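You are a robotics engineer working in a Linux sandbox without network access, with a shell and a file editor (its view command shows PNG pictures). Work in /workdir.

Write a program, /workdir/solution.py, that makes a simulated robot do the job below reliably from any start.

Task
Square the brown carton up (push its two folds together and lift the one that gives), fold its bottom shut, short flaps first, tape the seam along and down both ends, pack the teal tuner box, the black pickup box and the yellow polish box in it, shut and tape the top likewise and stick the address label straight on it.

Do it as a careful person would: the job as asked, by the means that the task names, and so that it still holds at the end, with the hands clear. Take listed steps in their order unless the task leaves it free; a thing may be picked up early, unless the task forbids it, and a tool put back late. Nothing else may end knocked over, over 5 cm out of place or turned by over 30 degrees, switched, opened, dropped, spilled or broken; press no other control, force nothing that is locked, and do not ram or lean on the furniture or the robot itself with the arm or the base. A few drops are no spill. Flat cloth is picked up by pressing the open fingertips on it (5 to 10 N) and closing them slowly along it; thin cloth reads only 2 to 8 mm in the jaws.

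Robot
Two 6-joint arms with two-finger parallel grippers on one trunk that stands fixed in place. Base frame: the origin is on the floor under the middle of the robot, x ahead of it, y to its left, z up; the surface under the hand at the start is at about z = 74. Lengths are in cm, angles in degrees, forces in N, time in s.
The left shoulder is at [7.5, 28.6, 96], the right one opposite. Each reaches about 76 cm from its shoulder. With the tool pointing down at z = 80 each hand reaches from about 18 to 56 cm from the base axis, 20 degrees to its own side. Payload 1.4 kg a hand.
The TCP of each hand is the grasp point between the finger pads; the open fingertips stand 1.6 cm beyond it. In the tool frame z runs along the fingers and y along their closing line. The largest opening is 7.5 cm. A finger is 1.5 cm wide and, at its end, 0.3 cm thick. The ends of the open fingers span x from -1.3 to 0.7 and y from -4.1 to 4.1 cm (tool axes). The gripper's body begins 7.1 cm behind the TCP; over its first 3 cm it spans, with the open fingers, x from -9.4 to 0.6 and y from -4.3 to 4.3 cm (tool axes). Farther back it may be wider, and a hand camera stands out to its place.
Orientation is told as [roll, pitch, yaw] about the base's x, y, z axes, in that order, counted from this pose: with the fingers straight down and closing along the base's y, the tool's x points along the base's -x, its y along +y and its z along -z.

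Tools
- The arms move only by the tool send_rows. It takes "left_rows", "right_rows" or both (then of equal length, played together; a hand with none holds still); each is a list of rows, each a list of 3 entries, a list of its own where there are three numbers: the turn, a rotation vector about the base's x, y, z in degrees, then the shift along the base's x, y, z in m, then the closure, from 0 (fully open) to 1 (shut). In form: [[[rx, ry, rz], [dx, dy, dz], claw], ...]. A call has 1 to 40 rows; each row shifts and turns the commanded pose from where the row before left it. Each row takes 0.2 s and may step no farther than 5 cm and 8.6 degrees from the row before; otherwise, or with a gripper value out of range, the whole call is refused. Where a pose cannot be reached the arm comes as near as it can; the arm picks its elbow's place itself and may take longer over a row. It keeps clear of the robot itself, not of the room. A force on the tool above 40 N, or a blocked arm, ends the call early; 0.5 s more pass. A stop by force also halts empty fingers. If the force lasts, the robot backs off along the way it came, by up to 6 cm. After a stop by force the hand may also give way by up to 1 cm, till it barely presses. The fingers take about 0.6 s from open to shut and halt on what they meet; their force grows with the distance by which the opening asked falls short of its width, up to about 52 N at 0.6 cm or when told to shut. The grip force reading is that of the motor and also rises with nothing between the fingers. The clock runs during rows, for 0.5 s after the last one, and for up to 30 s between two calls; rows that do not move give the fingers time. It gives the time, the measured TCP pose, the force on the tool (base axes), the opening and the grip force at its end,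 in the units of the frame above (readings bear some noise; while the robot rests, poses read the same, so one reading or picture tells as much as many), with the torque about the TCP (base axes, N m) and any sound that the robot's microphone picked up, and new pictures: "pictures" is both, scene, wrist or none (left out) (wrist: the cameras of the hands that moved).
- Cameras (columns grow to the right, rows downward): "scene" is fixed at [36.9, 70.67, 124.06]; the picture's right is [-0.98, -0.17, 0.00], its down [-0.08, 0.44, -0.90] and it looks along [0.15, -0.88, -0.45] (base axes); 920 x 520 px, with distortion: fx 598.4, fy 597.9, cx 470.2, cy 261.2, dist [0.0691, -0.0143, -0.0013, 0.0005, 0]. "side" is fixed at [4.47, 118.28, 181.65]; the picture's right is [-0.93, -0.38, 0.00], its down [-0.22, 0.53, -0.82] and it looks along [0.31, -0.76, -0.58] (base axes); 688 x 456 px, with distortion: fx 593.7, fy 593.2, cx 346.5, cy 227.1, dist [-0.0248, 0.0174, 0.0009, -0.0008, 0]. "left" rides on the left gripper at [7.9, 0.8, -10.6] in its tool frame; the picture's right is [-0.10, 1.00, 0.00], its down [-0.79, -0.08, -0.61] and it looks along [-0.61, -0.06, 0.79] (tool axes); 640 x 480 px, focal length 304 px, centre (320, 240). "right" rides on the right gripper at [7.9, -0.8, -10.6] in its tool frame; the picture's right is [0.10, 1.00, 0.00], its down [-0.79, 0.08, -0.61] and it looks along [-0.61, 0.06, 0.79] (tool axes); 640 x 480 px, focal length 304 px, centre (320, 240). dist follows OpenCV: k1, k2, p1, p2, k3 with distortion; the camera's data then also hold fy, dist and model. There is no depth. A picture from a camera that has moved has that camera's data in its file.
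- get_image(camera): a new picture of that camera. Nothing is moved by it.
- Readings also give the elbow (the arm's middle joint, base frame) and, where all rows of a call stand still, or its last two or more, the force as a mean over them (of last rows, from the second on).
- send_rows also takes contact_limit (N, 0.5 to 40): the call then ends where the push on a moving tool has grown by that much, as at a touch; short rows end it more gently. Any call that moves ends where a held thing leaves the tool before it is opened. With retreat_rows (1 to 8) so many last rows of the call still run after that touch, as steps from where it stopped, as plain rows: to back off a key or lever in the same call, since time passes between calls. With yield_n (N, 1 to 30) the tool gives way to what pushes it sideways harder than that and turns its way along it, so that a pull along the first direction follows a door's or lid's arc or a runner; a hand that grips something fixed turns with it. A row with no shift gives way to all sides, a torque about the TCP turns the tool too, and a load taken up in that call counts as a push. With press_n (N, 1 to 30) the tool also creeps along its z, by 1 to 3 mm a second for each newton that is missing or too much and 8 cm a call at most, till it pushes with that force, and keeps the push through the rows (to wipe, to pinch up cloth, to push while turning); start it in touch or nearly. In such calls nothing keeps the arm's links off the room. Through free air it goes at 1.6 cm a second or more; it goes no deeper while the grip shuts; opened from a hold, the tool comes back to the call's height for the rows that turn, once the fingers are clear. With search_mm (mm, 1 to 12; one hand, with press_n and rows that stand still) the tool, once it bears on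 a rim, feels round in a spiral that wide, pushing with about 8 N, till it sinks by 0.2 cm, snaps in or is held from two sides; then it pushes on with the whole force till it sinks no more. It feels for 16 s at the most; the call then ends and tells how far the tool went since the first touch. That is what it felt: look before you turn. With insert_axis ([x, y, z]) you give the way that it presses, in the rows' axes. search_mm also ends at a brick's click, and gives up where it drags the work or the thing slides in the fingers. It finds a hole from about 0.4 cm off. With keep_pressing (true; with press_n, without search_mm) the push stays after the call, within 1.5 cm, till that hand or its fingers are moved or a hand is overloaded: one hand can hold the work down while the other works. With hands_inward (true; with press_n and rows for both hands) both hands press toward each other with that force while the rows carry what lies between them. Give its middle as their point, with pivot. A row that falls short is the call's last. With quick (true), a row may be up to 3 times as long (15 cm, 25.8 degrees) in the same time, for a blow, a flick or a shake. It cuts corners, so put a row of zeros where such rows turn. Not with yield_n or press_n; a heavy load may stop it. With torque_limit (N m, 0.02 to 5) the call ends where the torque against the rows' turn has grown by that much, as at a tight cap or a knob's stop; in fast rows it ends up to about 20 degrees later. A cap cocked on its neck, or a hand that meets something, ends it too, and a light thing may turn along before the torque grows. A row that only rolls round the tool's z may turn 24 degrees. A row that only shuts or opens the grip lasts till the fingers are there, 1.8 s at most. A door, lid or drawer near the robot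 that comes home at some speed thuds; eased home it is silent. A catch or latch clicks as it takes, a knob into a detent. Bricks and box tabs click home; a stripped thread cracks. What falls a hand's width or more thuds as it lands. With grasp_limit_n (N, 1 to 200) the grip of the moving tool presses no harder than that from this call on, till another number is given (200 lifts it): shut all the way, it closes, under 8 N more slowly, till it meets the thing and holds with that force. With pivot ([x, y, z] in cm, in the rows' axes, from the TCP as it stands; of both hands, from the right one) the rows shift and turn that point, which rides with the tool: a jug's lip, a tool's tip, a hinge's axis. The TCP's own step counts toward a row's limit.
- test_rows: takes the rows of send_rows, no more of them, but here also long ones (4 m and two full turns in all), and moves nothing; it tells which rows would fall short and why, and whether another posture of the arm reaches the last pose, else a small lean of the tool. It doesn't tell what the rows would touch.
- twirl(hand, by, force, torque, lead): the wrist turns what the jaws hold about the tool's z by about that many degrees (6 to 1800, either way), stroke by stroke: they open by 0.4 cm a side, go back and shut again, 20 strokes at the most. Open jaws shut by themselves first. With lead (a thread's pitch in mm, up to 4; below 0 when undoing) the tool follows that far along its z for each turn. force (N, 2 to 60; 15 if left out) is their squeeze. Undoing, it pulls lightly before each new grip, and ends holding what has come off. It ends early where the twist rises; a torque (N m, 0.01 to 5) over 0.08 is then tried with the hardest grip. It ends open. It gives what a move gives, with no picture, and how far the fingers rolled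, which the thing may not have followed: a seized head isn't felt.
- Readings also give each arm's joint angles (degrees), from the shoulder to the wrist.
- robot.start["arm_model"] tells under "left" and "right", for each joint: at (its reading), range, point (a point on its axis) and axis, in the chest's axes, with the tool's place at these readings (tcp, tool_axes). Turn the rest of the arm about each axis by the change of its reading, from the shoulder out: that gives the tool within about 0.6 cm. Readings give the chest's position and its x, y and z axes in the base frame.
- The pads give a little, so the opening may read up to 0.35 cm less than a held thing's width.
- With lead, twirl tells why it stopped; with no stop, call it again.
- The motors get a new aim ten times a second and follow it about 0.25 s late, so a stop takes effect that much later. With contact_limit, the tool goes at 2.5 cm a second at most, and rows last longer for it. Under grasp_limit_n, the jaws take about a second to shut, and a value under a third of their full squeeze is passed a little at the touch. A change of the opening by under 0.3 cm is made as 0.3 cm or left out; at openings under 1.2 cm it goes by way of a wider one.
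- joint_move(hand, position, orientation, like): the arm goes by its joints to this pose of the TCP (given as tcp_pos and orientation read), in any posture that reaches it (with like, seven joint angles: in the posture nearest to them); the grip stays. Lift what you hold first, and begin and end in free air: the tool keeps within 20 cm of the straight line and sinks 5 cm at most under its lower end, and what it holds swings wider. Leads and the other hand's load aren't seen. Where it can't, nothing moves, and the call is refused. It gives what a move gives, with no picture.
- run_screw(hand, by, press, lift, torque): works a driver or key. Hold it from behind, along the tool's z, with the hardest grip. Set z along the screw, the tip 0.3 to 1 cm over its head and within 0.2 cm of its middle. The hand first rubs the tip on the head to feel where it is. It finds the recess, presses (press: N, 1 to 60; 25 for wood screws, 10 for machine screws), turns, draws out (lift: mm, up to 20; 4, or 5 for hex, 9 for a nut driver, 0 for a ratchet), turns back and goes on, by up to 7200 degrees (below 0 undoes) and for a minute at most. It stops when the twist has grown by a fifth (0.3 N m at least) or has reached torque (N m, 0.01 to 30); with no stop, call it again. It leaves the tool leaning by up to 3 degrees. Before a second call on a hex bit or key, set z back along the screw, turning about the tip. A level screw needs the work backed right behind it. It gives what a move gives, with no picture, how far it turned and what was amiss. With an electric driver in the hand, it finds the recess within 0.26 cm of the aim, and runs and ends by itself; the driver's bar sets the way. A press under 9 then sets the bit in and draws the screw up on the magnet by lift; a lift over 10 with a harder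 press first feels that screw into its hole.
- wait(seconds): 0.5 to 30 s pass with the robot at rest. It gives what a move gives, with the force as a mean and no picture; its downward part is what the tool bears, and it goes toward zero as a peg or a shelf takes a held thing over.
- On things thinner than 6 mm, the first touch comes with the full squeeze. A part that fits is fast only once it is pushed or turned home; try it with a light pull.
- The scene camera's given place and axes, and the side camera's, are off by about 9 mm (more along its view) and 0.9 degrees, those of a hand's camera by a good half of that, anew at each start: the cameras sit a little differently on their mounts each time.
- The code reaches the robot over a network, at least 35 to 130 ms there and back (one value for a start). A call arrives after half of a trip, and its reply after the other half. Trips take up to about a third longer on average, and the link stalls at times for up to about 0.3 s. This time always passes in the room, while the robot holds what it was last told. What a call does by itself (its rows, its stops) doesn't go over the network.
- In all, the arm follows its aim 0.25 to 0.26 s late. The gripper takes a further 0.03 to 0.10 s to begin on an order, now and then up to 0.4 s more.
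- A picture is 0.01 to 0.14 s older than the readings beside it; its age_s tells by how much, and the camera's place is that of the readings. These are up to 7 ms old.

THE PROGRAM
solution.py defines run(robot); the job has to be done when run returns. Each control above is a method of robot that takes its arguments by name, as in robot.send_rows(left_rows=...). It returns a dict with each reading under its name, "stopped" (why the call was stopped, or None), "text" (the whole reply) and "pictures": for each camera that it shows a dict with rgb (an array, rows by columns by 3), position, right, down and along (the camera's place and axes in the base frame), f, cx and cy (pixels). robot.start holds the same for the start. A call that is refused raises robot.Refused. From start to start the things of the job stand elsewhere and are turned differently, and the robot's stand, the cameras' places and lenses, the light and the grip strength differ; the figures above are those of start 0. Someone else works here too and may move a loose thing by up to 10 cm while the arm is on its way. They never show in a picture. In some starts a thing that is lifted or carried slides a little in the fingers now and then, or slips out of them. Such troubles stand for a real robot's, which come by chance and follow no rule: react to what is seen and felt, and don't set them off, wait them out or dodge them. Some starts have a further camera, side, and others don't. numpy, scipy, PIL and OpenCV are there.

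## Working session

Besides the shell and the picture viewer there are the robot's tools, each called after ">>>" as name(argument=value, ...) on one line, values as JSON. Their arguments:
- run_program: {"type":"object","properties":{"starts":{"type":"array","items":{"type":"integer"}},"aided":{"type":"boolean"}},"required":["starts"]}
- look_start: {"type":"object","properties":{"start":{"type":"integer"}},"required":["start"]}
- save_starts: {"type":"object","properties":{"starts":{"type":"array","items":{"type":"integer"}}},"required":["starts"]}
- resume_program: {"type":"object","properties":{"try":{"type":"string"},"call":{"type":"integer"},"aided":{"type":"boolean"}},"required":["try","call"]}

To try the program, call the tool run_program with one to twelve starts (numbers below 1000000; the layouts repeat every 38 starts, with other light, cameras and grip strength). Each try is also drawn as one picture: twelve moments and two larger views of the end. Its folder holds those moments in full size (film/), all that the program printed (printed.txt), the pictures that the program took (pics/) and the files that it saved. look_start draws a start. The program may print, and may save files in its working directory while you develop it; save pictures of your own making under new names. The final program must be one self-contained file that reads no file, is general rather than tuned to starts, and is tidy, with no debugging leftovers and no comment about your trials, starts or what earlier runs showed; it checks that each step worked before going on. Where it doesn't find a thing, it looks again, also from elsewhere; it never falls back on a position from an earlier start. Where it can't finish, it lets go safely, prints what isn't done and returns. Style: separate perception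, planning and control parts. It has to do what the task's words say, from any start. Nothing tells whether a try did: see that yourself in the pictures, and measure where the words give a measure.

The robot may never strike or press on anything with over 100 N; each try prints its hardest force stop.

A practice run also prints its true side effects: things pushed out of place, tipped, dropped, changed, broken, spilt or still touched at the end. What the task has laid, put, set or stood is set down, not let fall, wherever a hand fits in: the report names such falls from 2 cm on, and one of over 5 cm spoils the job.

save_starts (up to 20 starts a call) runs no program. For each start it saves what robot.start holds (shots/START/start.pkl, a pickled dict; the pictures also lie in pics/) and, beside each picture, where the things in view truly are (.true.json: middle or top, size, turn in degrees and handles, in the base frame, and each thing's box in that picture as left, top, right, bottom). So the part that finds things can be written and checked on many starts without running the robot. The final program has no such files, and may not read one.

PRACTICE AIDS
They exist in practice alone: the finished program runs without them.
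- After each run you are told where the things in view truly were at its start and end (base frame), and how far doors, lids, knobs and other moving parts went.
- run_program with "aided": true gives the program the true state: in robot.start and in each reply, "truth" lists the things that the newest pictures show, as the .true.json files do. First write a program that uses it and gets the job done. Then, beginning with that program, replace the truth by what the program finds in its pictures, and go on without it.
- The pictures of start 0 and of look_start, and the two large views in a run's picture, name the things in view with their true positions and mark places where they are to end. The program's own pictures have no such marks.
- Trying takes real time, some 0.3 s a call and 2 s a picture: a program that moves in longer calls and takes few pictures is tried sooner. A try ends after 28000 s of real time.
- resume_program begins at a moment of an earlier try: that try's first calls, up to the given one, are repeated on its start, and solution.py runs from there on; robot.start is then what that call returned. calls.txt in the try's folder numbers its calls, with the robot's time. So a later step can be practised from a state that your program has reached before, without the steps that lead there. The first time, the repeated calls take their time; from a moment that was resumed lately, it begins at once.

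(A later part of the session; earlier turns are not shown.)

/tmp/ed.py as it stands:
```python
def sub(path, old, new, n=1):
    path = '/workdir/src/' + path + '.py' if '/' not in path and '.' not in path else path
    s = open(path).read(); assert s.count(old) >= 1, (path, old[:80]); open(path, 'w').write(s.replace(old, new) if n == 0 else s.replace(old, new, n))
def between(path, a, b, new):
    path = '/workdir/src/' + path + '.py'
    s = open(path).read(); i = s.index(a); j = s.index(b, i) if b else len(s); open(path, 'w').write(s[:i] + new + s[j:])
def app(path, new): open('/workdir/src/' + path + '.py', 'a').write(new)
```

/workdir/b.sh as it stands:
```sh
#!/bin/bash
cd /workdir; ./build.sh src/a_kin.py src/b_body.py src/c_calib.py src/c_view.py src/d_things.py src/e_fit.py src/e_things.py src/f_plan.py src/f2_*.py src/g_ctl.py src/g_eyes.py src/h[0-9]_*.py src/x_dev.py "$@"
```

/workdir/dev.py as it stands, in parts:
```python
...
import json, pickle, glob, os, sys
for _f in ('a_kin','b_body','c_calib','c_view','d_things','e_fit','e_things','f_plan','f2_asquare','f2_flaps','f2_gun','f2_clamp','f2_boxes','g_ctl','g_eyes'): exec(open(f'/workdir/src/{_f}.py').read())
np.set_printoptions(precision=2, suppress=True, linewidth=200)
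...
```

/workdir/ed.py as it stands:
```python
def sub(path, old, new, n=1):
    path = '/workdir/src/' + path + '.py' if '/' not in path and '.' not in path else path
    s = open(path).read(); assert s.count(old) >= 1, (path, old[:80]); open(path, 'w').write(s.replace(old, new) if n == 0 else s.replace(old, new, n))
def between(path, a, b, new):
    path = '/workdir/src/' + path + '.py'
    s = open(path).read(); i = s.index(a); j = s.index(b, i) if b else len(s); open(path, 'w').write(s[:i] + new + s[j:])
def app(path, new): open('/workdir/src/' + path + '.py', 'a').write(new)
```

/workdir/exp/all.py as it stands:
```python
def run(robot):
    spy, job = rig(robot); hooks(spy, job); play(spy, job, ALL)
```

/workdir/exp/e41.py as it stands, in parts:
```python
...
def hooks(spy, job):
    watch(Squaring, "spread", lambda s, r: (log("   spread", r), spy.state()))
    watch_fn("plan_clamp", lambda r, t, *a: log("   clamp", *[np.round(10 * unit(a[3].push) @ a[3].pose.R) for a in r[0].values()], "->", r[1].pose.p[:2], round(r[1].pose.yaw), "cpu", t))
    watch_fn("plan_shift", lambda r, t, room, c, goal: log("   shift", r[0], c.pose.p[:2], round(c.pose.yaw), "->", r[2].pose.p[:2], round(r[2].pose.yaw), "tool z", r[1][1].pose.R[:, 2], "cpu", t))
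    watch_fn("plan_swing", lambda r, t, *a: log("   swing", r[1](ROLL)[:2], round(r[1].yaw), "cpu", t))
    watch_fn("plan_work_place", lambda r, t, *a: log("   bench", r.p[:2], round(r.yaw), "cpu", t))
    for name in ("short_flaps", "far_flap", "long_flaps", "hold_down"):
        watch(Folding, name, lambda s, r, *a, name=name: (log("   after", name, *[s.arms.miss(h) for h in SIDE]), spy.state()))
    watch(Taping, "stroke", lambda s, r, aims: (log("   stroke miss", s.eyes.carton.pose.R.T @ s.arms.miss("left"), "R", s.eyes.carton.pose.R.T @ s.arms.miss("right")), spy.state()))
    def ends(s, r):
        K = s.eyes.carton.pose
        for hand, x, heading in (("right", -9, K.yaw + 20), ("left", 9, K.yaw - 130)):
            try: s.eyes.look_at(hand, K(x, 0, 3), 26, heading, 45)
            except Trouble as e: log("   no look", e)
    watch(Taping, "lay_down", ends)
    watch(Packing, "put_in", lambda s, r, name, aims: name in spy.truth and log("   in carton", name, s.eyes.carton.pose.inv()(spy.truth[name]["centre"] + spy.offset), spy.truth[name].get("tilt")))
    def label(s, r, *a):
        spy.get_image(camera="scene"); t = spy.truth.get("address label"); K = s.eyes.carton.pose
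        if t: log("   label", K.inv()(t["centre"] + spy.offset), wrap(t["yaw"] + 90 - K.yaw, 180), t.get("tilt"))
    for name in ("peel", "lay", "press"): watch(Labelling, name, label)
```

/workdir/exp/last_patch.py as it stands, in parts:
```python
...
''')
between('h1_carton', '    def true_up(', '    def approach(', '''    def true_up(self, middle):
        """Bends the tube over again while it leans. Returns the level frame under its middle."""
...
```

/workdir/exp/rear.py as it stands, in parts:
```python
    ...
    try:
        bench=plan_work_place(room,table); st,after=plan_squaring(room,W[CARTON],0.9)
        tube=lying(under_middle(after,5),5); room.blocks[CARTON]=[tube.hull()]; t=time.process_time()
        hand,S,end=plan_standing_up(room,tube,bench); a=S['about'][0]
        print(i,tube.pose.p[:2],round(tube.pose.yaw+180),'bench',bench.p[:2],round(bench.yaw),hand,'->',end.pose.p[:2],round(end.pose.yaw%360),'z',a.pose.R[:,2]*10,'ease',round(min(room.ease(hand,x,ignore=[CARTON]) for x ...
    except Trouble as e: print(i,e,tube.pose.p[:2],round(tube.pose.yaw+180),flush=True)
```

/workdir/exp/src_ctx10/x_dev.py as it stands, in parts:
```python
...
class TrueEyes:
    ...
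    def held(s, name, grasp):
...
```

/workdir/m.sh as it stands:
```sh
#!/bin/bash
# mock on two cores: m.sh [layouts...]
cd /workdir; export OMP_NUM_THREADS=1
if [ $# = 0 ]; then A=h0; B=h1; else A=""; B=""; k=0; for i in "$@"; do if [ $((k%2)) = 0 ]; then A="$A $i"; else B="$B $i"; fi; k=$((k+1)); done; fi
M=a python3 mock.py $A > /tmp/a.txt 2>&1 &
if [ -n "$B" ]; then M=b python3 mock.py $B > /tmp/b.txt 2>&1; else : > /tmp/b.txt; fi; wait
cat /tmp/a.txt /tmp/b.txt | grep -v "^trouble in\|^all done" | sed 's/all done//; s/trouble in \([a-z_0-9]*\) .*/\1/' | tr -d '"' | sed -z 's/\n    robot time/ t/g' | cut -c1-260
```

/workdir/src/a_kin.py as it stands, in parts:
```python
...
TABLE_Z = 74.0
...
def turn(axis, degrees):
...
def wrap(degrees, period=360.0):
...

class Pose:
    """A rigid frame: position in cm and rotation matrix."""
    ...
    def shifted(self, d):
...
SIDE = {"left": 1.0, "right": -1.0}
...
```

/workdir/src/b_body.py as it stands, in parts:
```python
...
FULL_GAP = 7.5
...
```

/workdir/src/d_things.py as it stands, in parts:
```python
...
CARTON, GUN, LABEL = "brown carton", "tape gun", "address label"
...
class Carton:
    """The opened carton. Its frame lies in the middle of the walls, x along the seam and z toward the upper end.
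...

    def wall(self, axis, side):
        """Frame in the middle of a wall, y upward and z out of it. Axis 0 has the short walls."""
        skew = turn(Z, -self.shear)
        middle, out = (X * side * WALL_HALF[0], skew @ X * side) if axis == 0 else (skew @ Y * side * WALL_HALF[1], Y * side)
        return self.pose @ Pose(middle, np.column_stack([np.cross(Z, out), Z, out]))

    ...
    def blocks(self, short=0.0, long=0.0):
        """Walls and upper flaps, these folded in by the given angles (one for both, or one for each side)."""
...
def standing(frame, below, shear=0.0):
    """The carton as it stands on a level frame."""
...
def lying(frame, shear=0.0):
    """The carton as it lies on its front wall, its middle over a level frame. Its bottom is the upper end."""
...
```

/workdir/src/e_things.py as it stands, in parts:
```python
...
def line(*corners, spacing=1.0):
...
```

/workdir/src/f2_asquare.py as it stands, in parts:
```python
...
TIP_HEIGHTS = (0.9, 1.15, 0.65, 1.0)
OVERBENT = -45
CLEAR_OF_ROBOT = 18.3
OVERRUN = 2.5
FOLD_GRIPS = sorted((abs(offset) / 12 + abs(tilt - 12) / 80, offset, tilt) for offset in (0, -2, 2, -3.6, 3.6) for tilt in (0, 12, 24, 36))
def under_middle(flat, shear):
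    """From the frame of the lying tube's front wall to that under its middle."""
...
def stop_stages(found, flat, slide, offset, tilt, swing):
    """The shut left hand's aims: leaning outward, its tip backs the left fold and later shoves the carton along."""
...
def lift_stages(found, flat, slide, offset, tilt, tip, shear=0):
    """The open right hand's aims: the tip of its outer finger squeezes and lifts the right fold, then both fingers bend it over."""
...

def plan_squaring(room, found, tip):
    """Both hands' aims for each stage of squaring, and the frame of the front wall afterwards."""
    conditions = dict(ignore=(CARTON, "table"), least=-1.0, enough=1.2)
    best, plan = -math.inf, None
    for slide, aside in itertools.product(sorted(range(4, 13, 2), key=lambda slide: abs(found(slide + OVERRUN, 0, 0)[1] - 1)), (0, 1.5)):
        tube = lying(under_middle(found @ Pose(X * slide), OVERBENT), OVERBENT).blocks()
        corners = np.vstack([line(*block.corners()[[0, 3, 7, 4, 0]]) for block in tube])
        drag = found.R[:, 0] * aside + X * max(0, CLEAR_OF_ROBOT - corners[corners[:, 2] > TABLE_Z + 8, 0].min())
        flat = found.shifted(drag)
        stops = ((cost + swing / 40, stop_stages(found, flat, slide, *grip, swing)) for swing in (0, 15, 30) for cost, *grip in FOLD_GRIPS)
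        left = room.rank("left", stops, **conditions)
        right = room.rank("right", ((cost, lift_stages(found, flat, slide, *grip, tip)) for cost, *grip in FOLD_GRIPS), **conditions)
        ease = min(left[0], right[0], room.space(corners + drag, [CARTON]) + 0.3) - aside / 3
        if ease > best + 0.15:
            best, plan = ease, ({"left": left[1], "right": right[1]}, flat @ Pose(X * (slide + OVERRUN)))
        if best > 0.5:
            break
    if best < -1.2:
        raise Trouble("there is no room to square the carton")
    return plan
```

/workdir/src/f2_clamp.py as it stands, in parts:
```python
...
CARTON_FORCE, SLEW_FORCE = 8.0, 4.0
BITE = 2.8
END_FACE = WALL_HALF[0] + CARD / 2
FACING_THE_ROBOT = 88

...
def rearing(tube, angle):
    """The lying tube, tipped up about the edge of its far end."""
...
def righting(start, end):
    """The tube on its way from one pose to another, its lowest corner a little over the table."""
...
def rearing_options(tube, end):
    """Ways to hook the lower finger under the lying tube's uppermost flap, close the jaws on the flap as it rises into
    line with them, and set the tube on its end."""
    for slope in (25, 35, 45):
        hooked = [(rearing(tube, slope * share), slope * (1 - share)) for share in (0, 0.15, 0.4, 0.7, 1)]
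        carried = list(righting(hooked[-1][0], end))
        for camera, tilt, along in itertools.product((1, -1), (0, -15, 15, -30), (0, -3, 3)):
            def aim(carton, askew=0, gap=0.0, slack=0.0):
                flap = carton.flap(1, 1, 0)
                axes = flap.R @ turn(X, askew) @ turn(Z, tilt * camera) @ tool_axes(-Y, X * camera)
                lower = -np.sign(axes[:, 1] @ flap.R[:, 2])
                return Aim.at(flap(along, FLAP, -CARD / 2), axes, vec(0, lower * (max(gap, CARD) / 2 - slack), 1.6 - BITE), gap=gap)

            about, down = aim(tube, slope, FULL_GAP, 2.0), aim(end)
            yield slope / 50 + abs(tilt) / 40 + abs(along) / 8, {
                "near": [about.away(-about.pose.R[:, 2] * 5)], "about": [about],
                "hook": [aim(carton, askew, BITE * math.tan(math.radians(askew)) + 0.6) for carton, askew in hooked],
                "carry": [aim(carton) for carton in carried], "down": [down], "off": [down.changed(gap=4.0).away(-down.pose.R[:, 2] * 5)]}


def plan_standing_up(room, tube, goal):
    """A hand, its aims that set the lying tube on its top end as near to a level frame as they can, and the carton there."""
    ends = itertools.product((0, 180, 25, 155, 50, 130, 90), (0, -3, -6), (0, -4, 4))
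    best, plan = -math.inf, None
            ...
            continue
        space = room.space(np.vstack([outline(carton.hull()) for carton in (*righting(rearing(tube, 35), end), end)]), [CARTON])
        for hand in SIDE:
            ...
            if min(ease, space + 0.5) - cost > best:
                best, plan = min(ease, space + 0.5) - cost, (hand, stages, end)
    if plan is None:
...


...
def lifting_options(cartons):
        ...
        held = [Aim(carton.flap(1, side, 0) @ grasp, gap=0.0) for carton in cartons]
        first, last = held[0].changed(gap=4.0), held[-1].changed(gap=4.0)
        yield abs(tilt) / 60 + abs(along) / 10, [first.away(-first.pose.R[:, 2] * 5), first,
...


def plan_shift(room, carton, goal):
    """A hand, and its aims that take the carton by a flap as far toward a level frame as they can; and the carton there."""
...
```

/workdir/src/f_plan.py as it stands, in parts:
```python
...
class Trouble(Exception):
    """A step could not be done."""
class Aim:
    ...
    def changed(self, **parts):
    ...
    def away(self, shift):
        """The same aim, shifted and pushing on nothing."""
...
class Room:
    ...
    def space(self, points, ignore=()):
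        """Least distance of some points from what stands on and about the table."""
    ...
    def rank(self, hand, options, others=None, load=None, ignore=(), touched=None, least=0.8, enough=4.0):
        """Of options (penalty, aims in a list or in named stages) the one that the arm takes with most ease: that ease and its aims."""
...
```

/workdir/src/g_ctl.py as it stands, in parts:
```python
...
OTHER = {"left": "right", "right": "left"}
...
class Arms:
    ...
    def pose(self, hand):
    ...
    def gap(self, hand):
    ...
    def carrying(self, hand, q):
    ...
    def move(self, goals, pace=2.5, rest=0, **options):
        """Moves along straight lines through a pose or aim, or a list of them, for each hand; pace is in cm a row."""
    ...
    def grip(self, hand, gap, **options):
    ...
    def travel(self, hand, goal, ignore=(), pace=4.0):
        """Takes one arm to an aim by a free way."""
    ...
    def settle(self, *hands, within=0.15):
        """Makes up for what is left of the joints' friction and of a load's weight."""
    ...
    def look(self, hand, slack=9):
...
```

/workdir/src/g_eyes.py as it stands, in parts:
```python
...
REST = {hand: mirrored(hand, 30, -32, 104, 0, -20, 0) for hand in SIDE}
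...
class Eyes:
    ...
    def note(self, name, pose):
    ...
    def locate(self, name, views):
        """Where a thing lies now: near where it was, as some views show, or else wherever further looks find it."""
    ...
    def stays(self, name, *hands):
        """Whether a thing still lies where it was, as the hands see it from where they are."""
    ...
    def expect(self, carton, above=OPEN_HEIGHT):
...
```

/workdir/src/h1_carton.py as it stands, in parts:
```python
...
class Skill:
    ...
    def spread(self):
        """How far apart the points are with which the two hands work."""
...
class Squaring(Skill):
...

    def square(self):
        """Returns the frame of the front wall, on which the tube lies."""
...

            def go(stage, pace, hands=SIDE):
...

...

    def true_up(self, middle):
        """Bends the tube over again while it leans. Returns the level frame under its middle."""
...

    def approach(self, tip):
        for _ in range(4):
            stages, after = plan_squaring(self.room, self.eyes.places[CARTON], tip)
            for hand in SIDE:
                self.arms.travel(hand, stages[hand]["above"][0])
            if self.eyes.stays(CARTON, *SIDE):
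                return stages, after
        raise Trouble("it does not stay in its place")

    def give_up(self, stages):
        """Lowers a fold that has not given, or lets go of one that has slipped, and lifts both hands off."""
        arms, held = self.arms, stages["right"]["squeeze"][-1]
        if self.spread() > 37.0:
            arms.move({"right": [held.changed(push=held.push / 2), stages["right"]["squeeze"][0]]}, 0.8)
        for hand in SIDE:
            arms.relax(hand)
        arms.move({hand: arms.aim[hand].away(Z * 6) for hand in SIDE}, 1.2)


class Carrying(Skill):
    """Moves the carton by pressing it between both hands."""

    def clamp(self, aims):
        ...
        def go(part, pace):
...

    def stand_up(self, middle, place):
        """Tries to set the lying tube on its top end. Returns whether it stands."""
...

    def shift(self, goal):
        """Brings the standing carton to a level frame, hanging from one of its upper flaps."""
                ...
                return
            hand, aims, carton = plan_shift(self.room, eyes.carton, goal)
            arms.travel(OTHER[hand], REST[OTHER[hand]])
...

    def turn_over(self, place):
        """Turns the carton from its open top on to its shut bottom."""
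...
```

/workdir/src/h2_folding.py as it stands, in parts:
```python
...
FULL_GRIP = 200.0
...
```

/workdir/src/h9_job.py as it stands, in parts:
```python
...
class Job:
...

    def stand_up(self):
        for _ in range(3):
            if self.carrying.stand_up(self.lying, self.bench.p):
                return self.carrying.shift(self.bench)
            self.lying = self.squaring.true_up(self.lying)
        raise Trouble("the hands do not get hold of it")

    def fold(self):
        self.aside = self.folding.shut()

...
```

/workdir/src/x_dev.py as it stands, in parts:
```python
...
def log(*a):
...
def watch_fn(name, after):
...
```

```bash
cd /workdir && cat > /tmp/p.py <<'EOF'
from ed import *
sub('f2_clamp', '''    for slope in (25, 35, 45):
        hooked = [(rearing(tube, slope * share), slope * (1 - share)) for share in (0, 0.15, 0.4, 0.7, 1)]
        carried = list(righting(hooked[-1][0], end))
        for camera, tilt, along in itertools.product((1, -1), (0, -15, 15, -30), (0, -3, 3)):
''', '''    carried = list(righting(rearing(tube, REARING), end))
    for slope in (25, 35, 45, 55):
        hooked = [(rearing(tube, REARING * share), slope * (1 - share)) for share in (0, 0.15, 0.4, 0.7, 1)]
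        for camera, tilt, along in itertools.product((1, -1), (0, -15, 15, -30), (0, -3, 3, -5.5, 5.5)):
''')
sub('f2_clamp', 'about, down = aim(tube, slope, FULL_GAP, 2.0), aim(end)', 'about, down = aim(tube, slope, FULL_GAP, 3.2 - slope / 30), aim(end)')
sub('f2_clamp', 'about.pose.R[:, 2] * 5)], "about"', 'about.pose.R[:, 2] * 4)], "about"')
sub('f2_clamp', 'rearing(tube, 35), end), end)]', 'rearing(tube, REARING), end), end)]')
sub('f2_clamp', 'BITE = 2.8\n', 'BITE = 2.8\nREARING = 28\n')
sub('f2_clamp', '(0, 180, 25, 155, 50, 130, 90)', '(0, 180, 25, 155, 50, 130, 75, 105)')
sub('f2_asquare', 'CLEAR_OF_ROBOT = 18.3', 'CLEAR_OF_ROBOT = (22.5, 20.5, 18.3)')
between('f2_asquare', 'def plan_squaring(', None, '''def plan_squaring(room, found, tip):
    """Both hands' aims for each stage of squaring, the frame to which they first drag the carton, and that of its front wall afterwards."""
    conditions = dict(ignore=(CARTON, "table"), least=-1.0, enough=1.2)
    best, plan = -math.inf, None
    slides = sorted(range(4, 13, 2), key=lambda slide: abs(found(slide + OVERRUN, 0, 0)[1] - 1))
    for clear, slide, aside in itertools.product(CLEAR_OF_ROBOT, slides, (0, 1.5)):
        tube = lying(under_middle(found @ Pose(X * slide), OVERBENT), OVERBENT).blocks()
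        corners = np.vstack([line(*block.corners()[[0, 3, 7, 4, 0]]) for block in tube])
        drag = found.R[:, 0] * aside + X * max(0, clear - corners[corners[:, 2] > TABLE_Z + 8, 0].min())
        flat = found.shifted(drag)
        stops = ((cost + swing / 40, stop_stages(found, flat, slide, *grip, swing)) for swing in (0, 15, 30) for cost, *grip in FOLD_GRIPS)
        left = room.rank("left", stops, **conditions)
        right = room.rank("right", ((cost, lift_stages(found, flat, slide, *grip, tip)) for cost, *grip in FOLD_GRIPS), **conditions)
        ease = min(left[0], right[0], room.space(corners + drag, [CARTON]) + 0.3) - aside / 3
        if ease > best + 0.15:
            best, plan = ease, ({"left": left[1], "right": right[1]}, flat, flat @ Pose(X * (slide + OVERRUN)))
        if best > 0.5:
            break
    if best < -1.2:
        raise Trouble("there is no room to square the carton")
    return plan
''')
between('h1_carton', '    def square(self):', '    def true_up(', '''    def go(self, stages, stage, pace, hands=tuple(SIDE)):
        self.arms.move({hand: stages[hand][stage] for hand in hands}, pace)

    def square(self):
        """Returns the frame of the front wall, on which the tube lies."""
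        for tip in TIP_HEIGHTS:
            stages, after = self.approach(tip)
            self.go(stages, "squeeze", 0.35)
            self.go(stages, "pop", 0.5)
            if 35.3 < self.spread() < 37.0:
                break
            self.give_up(stages)
        else:
            raise Trouble("its fold does not give")
        self.go(stages, "raise", 0.9)
        self.go(stages, "leave", 2.0)
        self.go(stages, "bend", 1.0, ["right"])
        self.go(stages, "release", 1.0, ["right"])
        return after

''')
between('h1_carton', '    def approach(self, tip):', '    def give_up(', '''    def approach(self, tip):
        """Brings the fingertips to both folds; a carton that lies too near the robot is dragged away between them."""
        arms, eyes = self.arms, self.eyes
        for _ in range(6):
            found = eyes.places[CARTON]
            stages, flat, after = plan_squaring(self.room, found, tip)
            for hand in SIDE:
                arms.travel(hand, stages[hand]["above"][0])
            if not eyes.stays(CARTON, *SIDE):
                continue
            self.go(stages, "beside", 1.2)
            arms.settle(*SIDE, within=0.1)
            if found.gap(flat)[0] > 0.5:
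                self.go(stages, "drag", 0.5)
            if found.gap(flat)[0] < 2.0:
                return stages, after
            arms.move({hand: [arms.aim[hand].away(-flat.R[:, 0] * SIDE[hand] + Z * up) for up in (0.5, 8)] for hand in SIDE}, 1.2)
            eyes.note(CARTON, flat)
            eyes.locate(CARTON, [arms.look(hand) for hand in SIDE])
        raise Trouble("it does not stay in its place")

''')
between('h1_carton', '    def stand_up(self, middle, place):', '    def shift(', '''    def stand_up(self, goal):
        """Sets the lying tube on its top end, as near to a level frame as can be."""
        arms, eyes = self.arms, self.eyes
        hand, stages, carton = plan_standing_up(self.room, eyes.carton, goal)
        arms.travel(OTHER[hand], REST[OTHER[hand]])
        arms.travel(hand, stages["near"][0])
        arms.move({hand: stages["about"]}, 1.2)
        arms.settle(hand)
        arms.move({hand: stages["hook"][0]}, 0.5, rest=2, grasp_limit_n=FULL_GRIP)
        arms.move({hand: stages["hook"][1:]}, 1.0)
        arms.grip(hand, 0.0)
        self.set_down(hand, stages, carton)

    def set_down(self, hand, stages, carton):
        """Carries the carton by the flap that a hand holds, lets it down and looks at it."""
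        arms = self.arms
        arms.move({hand: stages["carry"]}, 1.2)
        arms.settle(hand)
        arms.move({hand: stages["down"]}, 0.7)
        arms.grip(hand, stages["off"][0].gap)
        arms.move({hand: stages["off"]}, 1.5)
        self.eyes.expect(carton)
        self.eyes.standing()

''')
between('h1_carton', '            hand, aims, carton = plan_shift(', '    def turn_over(', '''            hand, stages, carton = plan_shift(self.room, eyes.carton, goal)
            arms.travel(OTHER[hand], REST[OTHER[hand]])
            arms.travel(hand, stages["near"][0])
            arms.move({hand: stages["about"]}, 1.2)
            arms.settle(hand)
            arms.grip(hand, 0.0, grasp_limit_n=FULL_GRIP)
            self.set_down(hand, stages, carton)

''')
between('f2_clamp', '        first, last = held[0]', 'def plan_shift(', '''        about, down = held[0].changed(gap=4.0), held[-1]
        yield abs(tilt) / 60 + abs(along) / 10, {
            "near": [about.away(-about.pose.R[:, 2] * 5)], "about": [about], "carry": [aim.away(Z * 2) for aim in held],
            "down": [down], "off": [down.changed(gap=4.0).away(-down.pose.R[:, 2] * 5)]}


''')
sub('f2_clamp', "best, plan = min(ease, space + 0.5) - cost, (hand, stages, end)", "best, plan = min(ease, space + 0.5) - cost, (hand, stages, end.faced())")
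sub('d_things', '''    def wall(self, axis, side):''', '''    def faced(self):
        """The same standing carton, its frame turned so that x leads away from the robot and to the left."""
        return Carton(self.pose @ Pose(R=turn(Z, 180 * (abs(wrap(self.pose.yaw - 75)) > 90))), self.shear, self.below)

    def wall(self, axis, side):''')
between('h9_job', '    def stand_up(self):', '    def fold(', '''    def stand_up(self):
        self.carrying.stand_up(self.bench)
        self.carrying.shift(self.bench)

''')
sub('exp/e41.py', 'r[1][1].pose.R[:, 2]', 'r[1]["about"][0].pose.R[:, 2]')
sub('exp/e41.py', '    watch_fn("plan_swing"', '''    watch_fn("plan_standing_up", lambda r, t, room, c, goal: log("   rear", r[0], c.pose.p[:2], round(c.pose.yaw + 180), "->", r[2].pose.p[:2], round(r[2].pose.yaw), "tool z", r[1]["about"][0].pose.R[:, 2], "cpu", t))
    watch_fn("plan_swing"''')
sub('exp/rear.py', 'st,after=', 'st,flat,after=')
sub('exp/rear.py', "print(i,tube.pose.p[:2],round", "print(i,'drag',(flat.p-W[CARTON].p)[:2],tube.pose.p[:2],round")
EOF
python3 /tmp/p.py; export OMP_NUM_THREADS=1; (timeout 500 python3 exp/rear.py 0 > /tmp/r0.txt 2>&1 &) ; timeout 500 python3 exp/rear.py 1 > /tmp/r1.txt 2>&1; sleep 5; cat /tmp/r0.txt /tmp/r1.txt; cat mock.py
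```

```text
1 drag [2. 0.] [45. -8.] 113 bench [44. -1.] 38 right -> [44. -1.] 38 z [ 5.  7. -5.] ease 2.8 cpu 0.6
3 drag [0. 0.] [50. -6.] 74 bench [44. -1.] 38 right -> [44. -1.] 38 z [ 9.  3. -4.] ease 3.5 cpu 0.8
7 drag [0. 0.] [46. -7.] 90 bench [44. -1.] 38 right -> [44. -1.] 38 z [ 8.  5. -4.] ease 2.2 cpu 0.6
11 drag [3. 0.] [44.  1.] 112 bench [44. -1.] 38 right -> [44. -1.] 38 z [ 5.  8. -4.] ease 1.7 cpu 0.6
14 drag [0. 0.] [41. -3.] 65 bench [44. -1.] 38 right -> [44. -1.] 38 z [ 9.  1. -4.] ease 1.7 cpu 1.1
16 drag [0. 0.] [46. -4.] 92 bench [44. -1.] 38 right -> [44. -1.] 38 z [ 8.  5. -4.] ease 3.0 cpu 1.0
23 drag [0. 0.] [44. -1.] 72 bench [44. -1.] 38 right -> [44. -1.] 38 z [ 9.  2. -4.] ease 3.3 cpu 0.7
29 drag [0. 0.] [50. -2.] 126 bench [44. -1.] 38 right -> [44. -1.] 38 z [ 3.  9. -4.] ease 2.9 cpu 0.6
31 drag [0. 0.] [50. -1.] 106 bench [44. -1.] 38 right -> [44. -1.] 38 z [ 6.  7. -4.] ease 3.4 cpu 0.6
2 drag [0. 0.] [48.  0.] 108 bench [44. -1.] 38 right -> [44. -1.] 38 z [ 6.  7. -4.] ease 3.1 cpu 0.6
6 drag [0. 0.] [47.  0.] 97 bench [44. -1.] 38 right -> [44. -1.] 38 z [ 7.  6. -4.] ease 3.3 cpu 0.6
8 drag [0. 0.] [ 47. -13.] 72 bench [44. -4.] 36 right -> [44. -4.] 36 z [ 9.  2. -4.] ease 3.4 cpu 1.0
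12 drag [0. 0.] [46. -7.] 93 bench [44. -1.] 38 right -> [44. -1.] 38 z [ 7.  5. -5.] ease 3.3 cpu 1.0
15 drag [0. 0.] [46.  1.] 90 bench [44. -1.] 38 right -> [44. -1.] 38 z [ 8.  5. -4.] ease 3.4 cpu 0.8
21 drag [5. 0.] [35. -4.] 97 bench [38.  2.] 43 right -> [38.  2.] 43 z [ 4.  6. -7.] ease 1.4 cpu 0.6
28 drag [-0. -1.] [37. -4.] 87 bench [38.  2.] 43 right -> [38.  2.] 43 z [ 6.  5. -6.] ease 1.6 cpu 0.6
30 drag [0. 0.] [44.  0.] 110 bench [44. -1.] 38 right -> [44. -1.] 38 z [ 6.  7. -4.] ease 1.6 cpu 0.6
33 drag [0. 0.] [37.  0.] 89 bench [41.  5.] 39 right -> [41.  5.] 39 z [ 6.  5. -6.] ease 1.6 cpu 0.6
35 drag [0. 0.] [46. -2.] 90 bench [44. -1.] 38 right -> [44. -1.] 38 z [ 8.  5. -4.] ease 3.3 cpu 0.6
#!/usr/bin/env python3
# dry run of solution.py without physics or pictures: mock.py LAYOUT...   (eyes return what is expected)
import sys, os, pickle, numpy as np, time, glob, json
D = {}; exec(open('/workdir/dev.py').read(), D)
work = f'/tmp/mock{os.environ.get("M", "")}'; os.makedirs(work, exist_ok=True); os.chdir(work)
for lay in (D['FULL'] if sys.argv[1] == 'all' else D['FULL'][int(sys.argv[1][1])::2] if sys.argv[1][0] == 'h' else map(int, sys.argv[1:])):
    G = {'__name__': 'solution'}; exec(compile(open('/workdir/solution.py').read(), 'solution.py', 'exec'), G)
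    Pose, from_rpy, to_rpy, from_rotvec, inverse, Block = (G[k] for k in 'Pose from_rpy to_rpy from_rotvec inverse Block'.split())
    r = pickle.load(open(f'/workdir/shots/{lay}/start.pkl', 'rb')); W = {k: Pose(v.p, v.R) if hasattr(v, 'R') else v for k, v in D['layout'](lay).items()}
    class Robot:
        class Refused(Exception): pass
        def __init__(s):
            s.r = dict(r, truth=[], stopped=None, text='', pictures={}); s.start = dict(s.r); s.width = {'left': 0, 'right': 0}
            s.P = {h: Pose(r[h + '_tcp_pos'], from_rpy(r[h + '_orientation'])) for h in ('left', 'right')}
        def send_rows(s, **k):
            for h in s.P:
                rows = k.get(h + '_rows')
                if not rows: continue
                assert 1 <= len(rows) <= 40
                for w, d, c in rows:
                    assert np.linalg.norm(w) <= 8.6 and np.linalg.norm(d) <= 0.05 and 0 <= c <= 1
                    s.P[h] = Pose(s.P[h].p + 100 * np.array(d), from_rotvec(w) @ s.P[h].R)
                n = len(rows)
                s.r.update({h + '_tcp_pos': list(s.P[h].p), h + '_orientation': list(to_rpy(s.P[h].R)), h + '_joint angles': list(np.insert(inverse(h, s.P[h]), 2, 0)), h + '_finger_gap': round(7.5 * (1 - c), 2)})
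            s.r['t'] += 0.2 * n + 0.6
            return dict(s.r)
        def get_image(s, camera): return dict(s.r, pictures={camera: dict(rgb=np.zeros((480, 640, 3), np.uint8), f=304, cx=320, cy=240)})
        def wait(s, **k): return dict(s.r)
    e = W.get('table', (W['tape gun'].p[0] - 20, W['tape gun'].p[1] - 77))
    G.update(match_features=lambda v: None, calibrate=lambda v, m: {h: G['ArmModel'](h) for h in G['SIDE']}, find_table=lambda v: Block(Pose((e[0] + 50, e[1] + 100, 54)), (100, 200, 40)),
             find_leaflet=lambda v, t: W.get('leaflet', Pose((e[0] + 41, e[1] + 49, 74))), find=lambda th, *a: W[[n for n, t in G['THINGS'].items() if t is th][0]],
             fit_carton=lambda build, guess, *a: (guess, 0, 1))
    G['Eyes'].locate = lambda s, name, views: s.places[name]
    G['Arms'].pose = lambda s, h: s.aim[h].pose if h in getattr(s, 'aim', {}) else s.models[h].tool(s.readings(h))
    G['Squaring'].spread = lambda s: 36.4; G['Carrying'].spread = lambda s: 22.3
    exec(open('/workdir/mock_more.py').read(), G)
    t = time.time(); R = Robot(); print(lay, end=' '); G['run'](R); print('    robot time', round(R.r['t'] - r['t']), 'cpu', round(time.time() - t), [l for l in open('log.txt') if l.startswith('!!')], flush=True)
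    os.rename('log.txt', f'log{lay}.txt')
```

```bash
cd /workdir && cat /tmp/r0.txt | tail -3; cat mock_more.py; ./b.sh exp/e41.py exp/all.py && ./m.sh 34 21 29 1
```

```text
29 drag [0. 0.] [50. -2.] 126 bench [44. -1.] 38 right -> [44. -1.] 38 z [ 3.  9. -4.] ease 2.9 cpu 0.6
31 drag [0. 0.] [50. -1.] 106 bench [44. -1.] 38 right -> [44. -1.] 38 z [ 6.  7. -4.] ease 3.4 cpu 0.6
34 drag [10.  0.] [37.  1.] 93 bench [38.  5.] 43 right -> [38.  5.] 43 z [ 6.  5. -6.] ease 1.8 cpu 0.8
Taping.holds = lambda s: s.arms.gap("left") < 1
Packing.holds = lambda s, n: True
if os.environ.get("WHY"):
    _D = {}; exec(open('/workdir/dev.py').read(), _D)
    _choose = Room.choose
    def choose(s, hand, options, *others, **c):
        options = list(options)
        try: return _choose(s, hand, options, *others, **c)
        except Trouble:
            e, aims = s.rank(hand, options, *others, **{**c, 'least': -100})
            aims = sum(aims.values(), []) if isinstance(aims, dict) else aims
            print("\n  no room", hand, round(e, 1), traceback.extract_stack()[-2].name)
            for k, a in enumerate(aims):
                o = others[0] if others else None
                o = o[k] if isinstance(o, list) else o
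                w = _D['why'](s, hand, a, o, others[1] if len(others) > 1 else None, c['touched'][k] if c.get('touched') else (), c.get('ignore', ()), c.get('least', 0.8) + 0.01)
                if w: print("    ", k, a.place.round(1), w)
            raise
    Room.choose = choose
34  t 661 cpu 34 []
29  t 654 cpu 33 []
21  t 678 cpu 54 []
1  t 661 cpu 31 []
```

```bash
cd /workdir
./b.sh exp/e41.py exp/all.py && grep -c "" solution.py && grep -n "def rearing_options" solution.py
```

```text
2548
1351:def rearing_options(tube, end):
```

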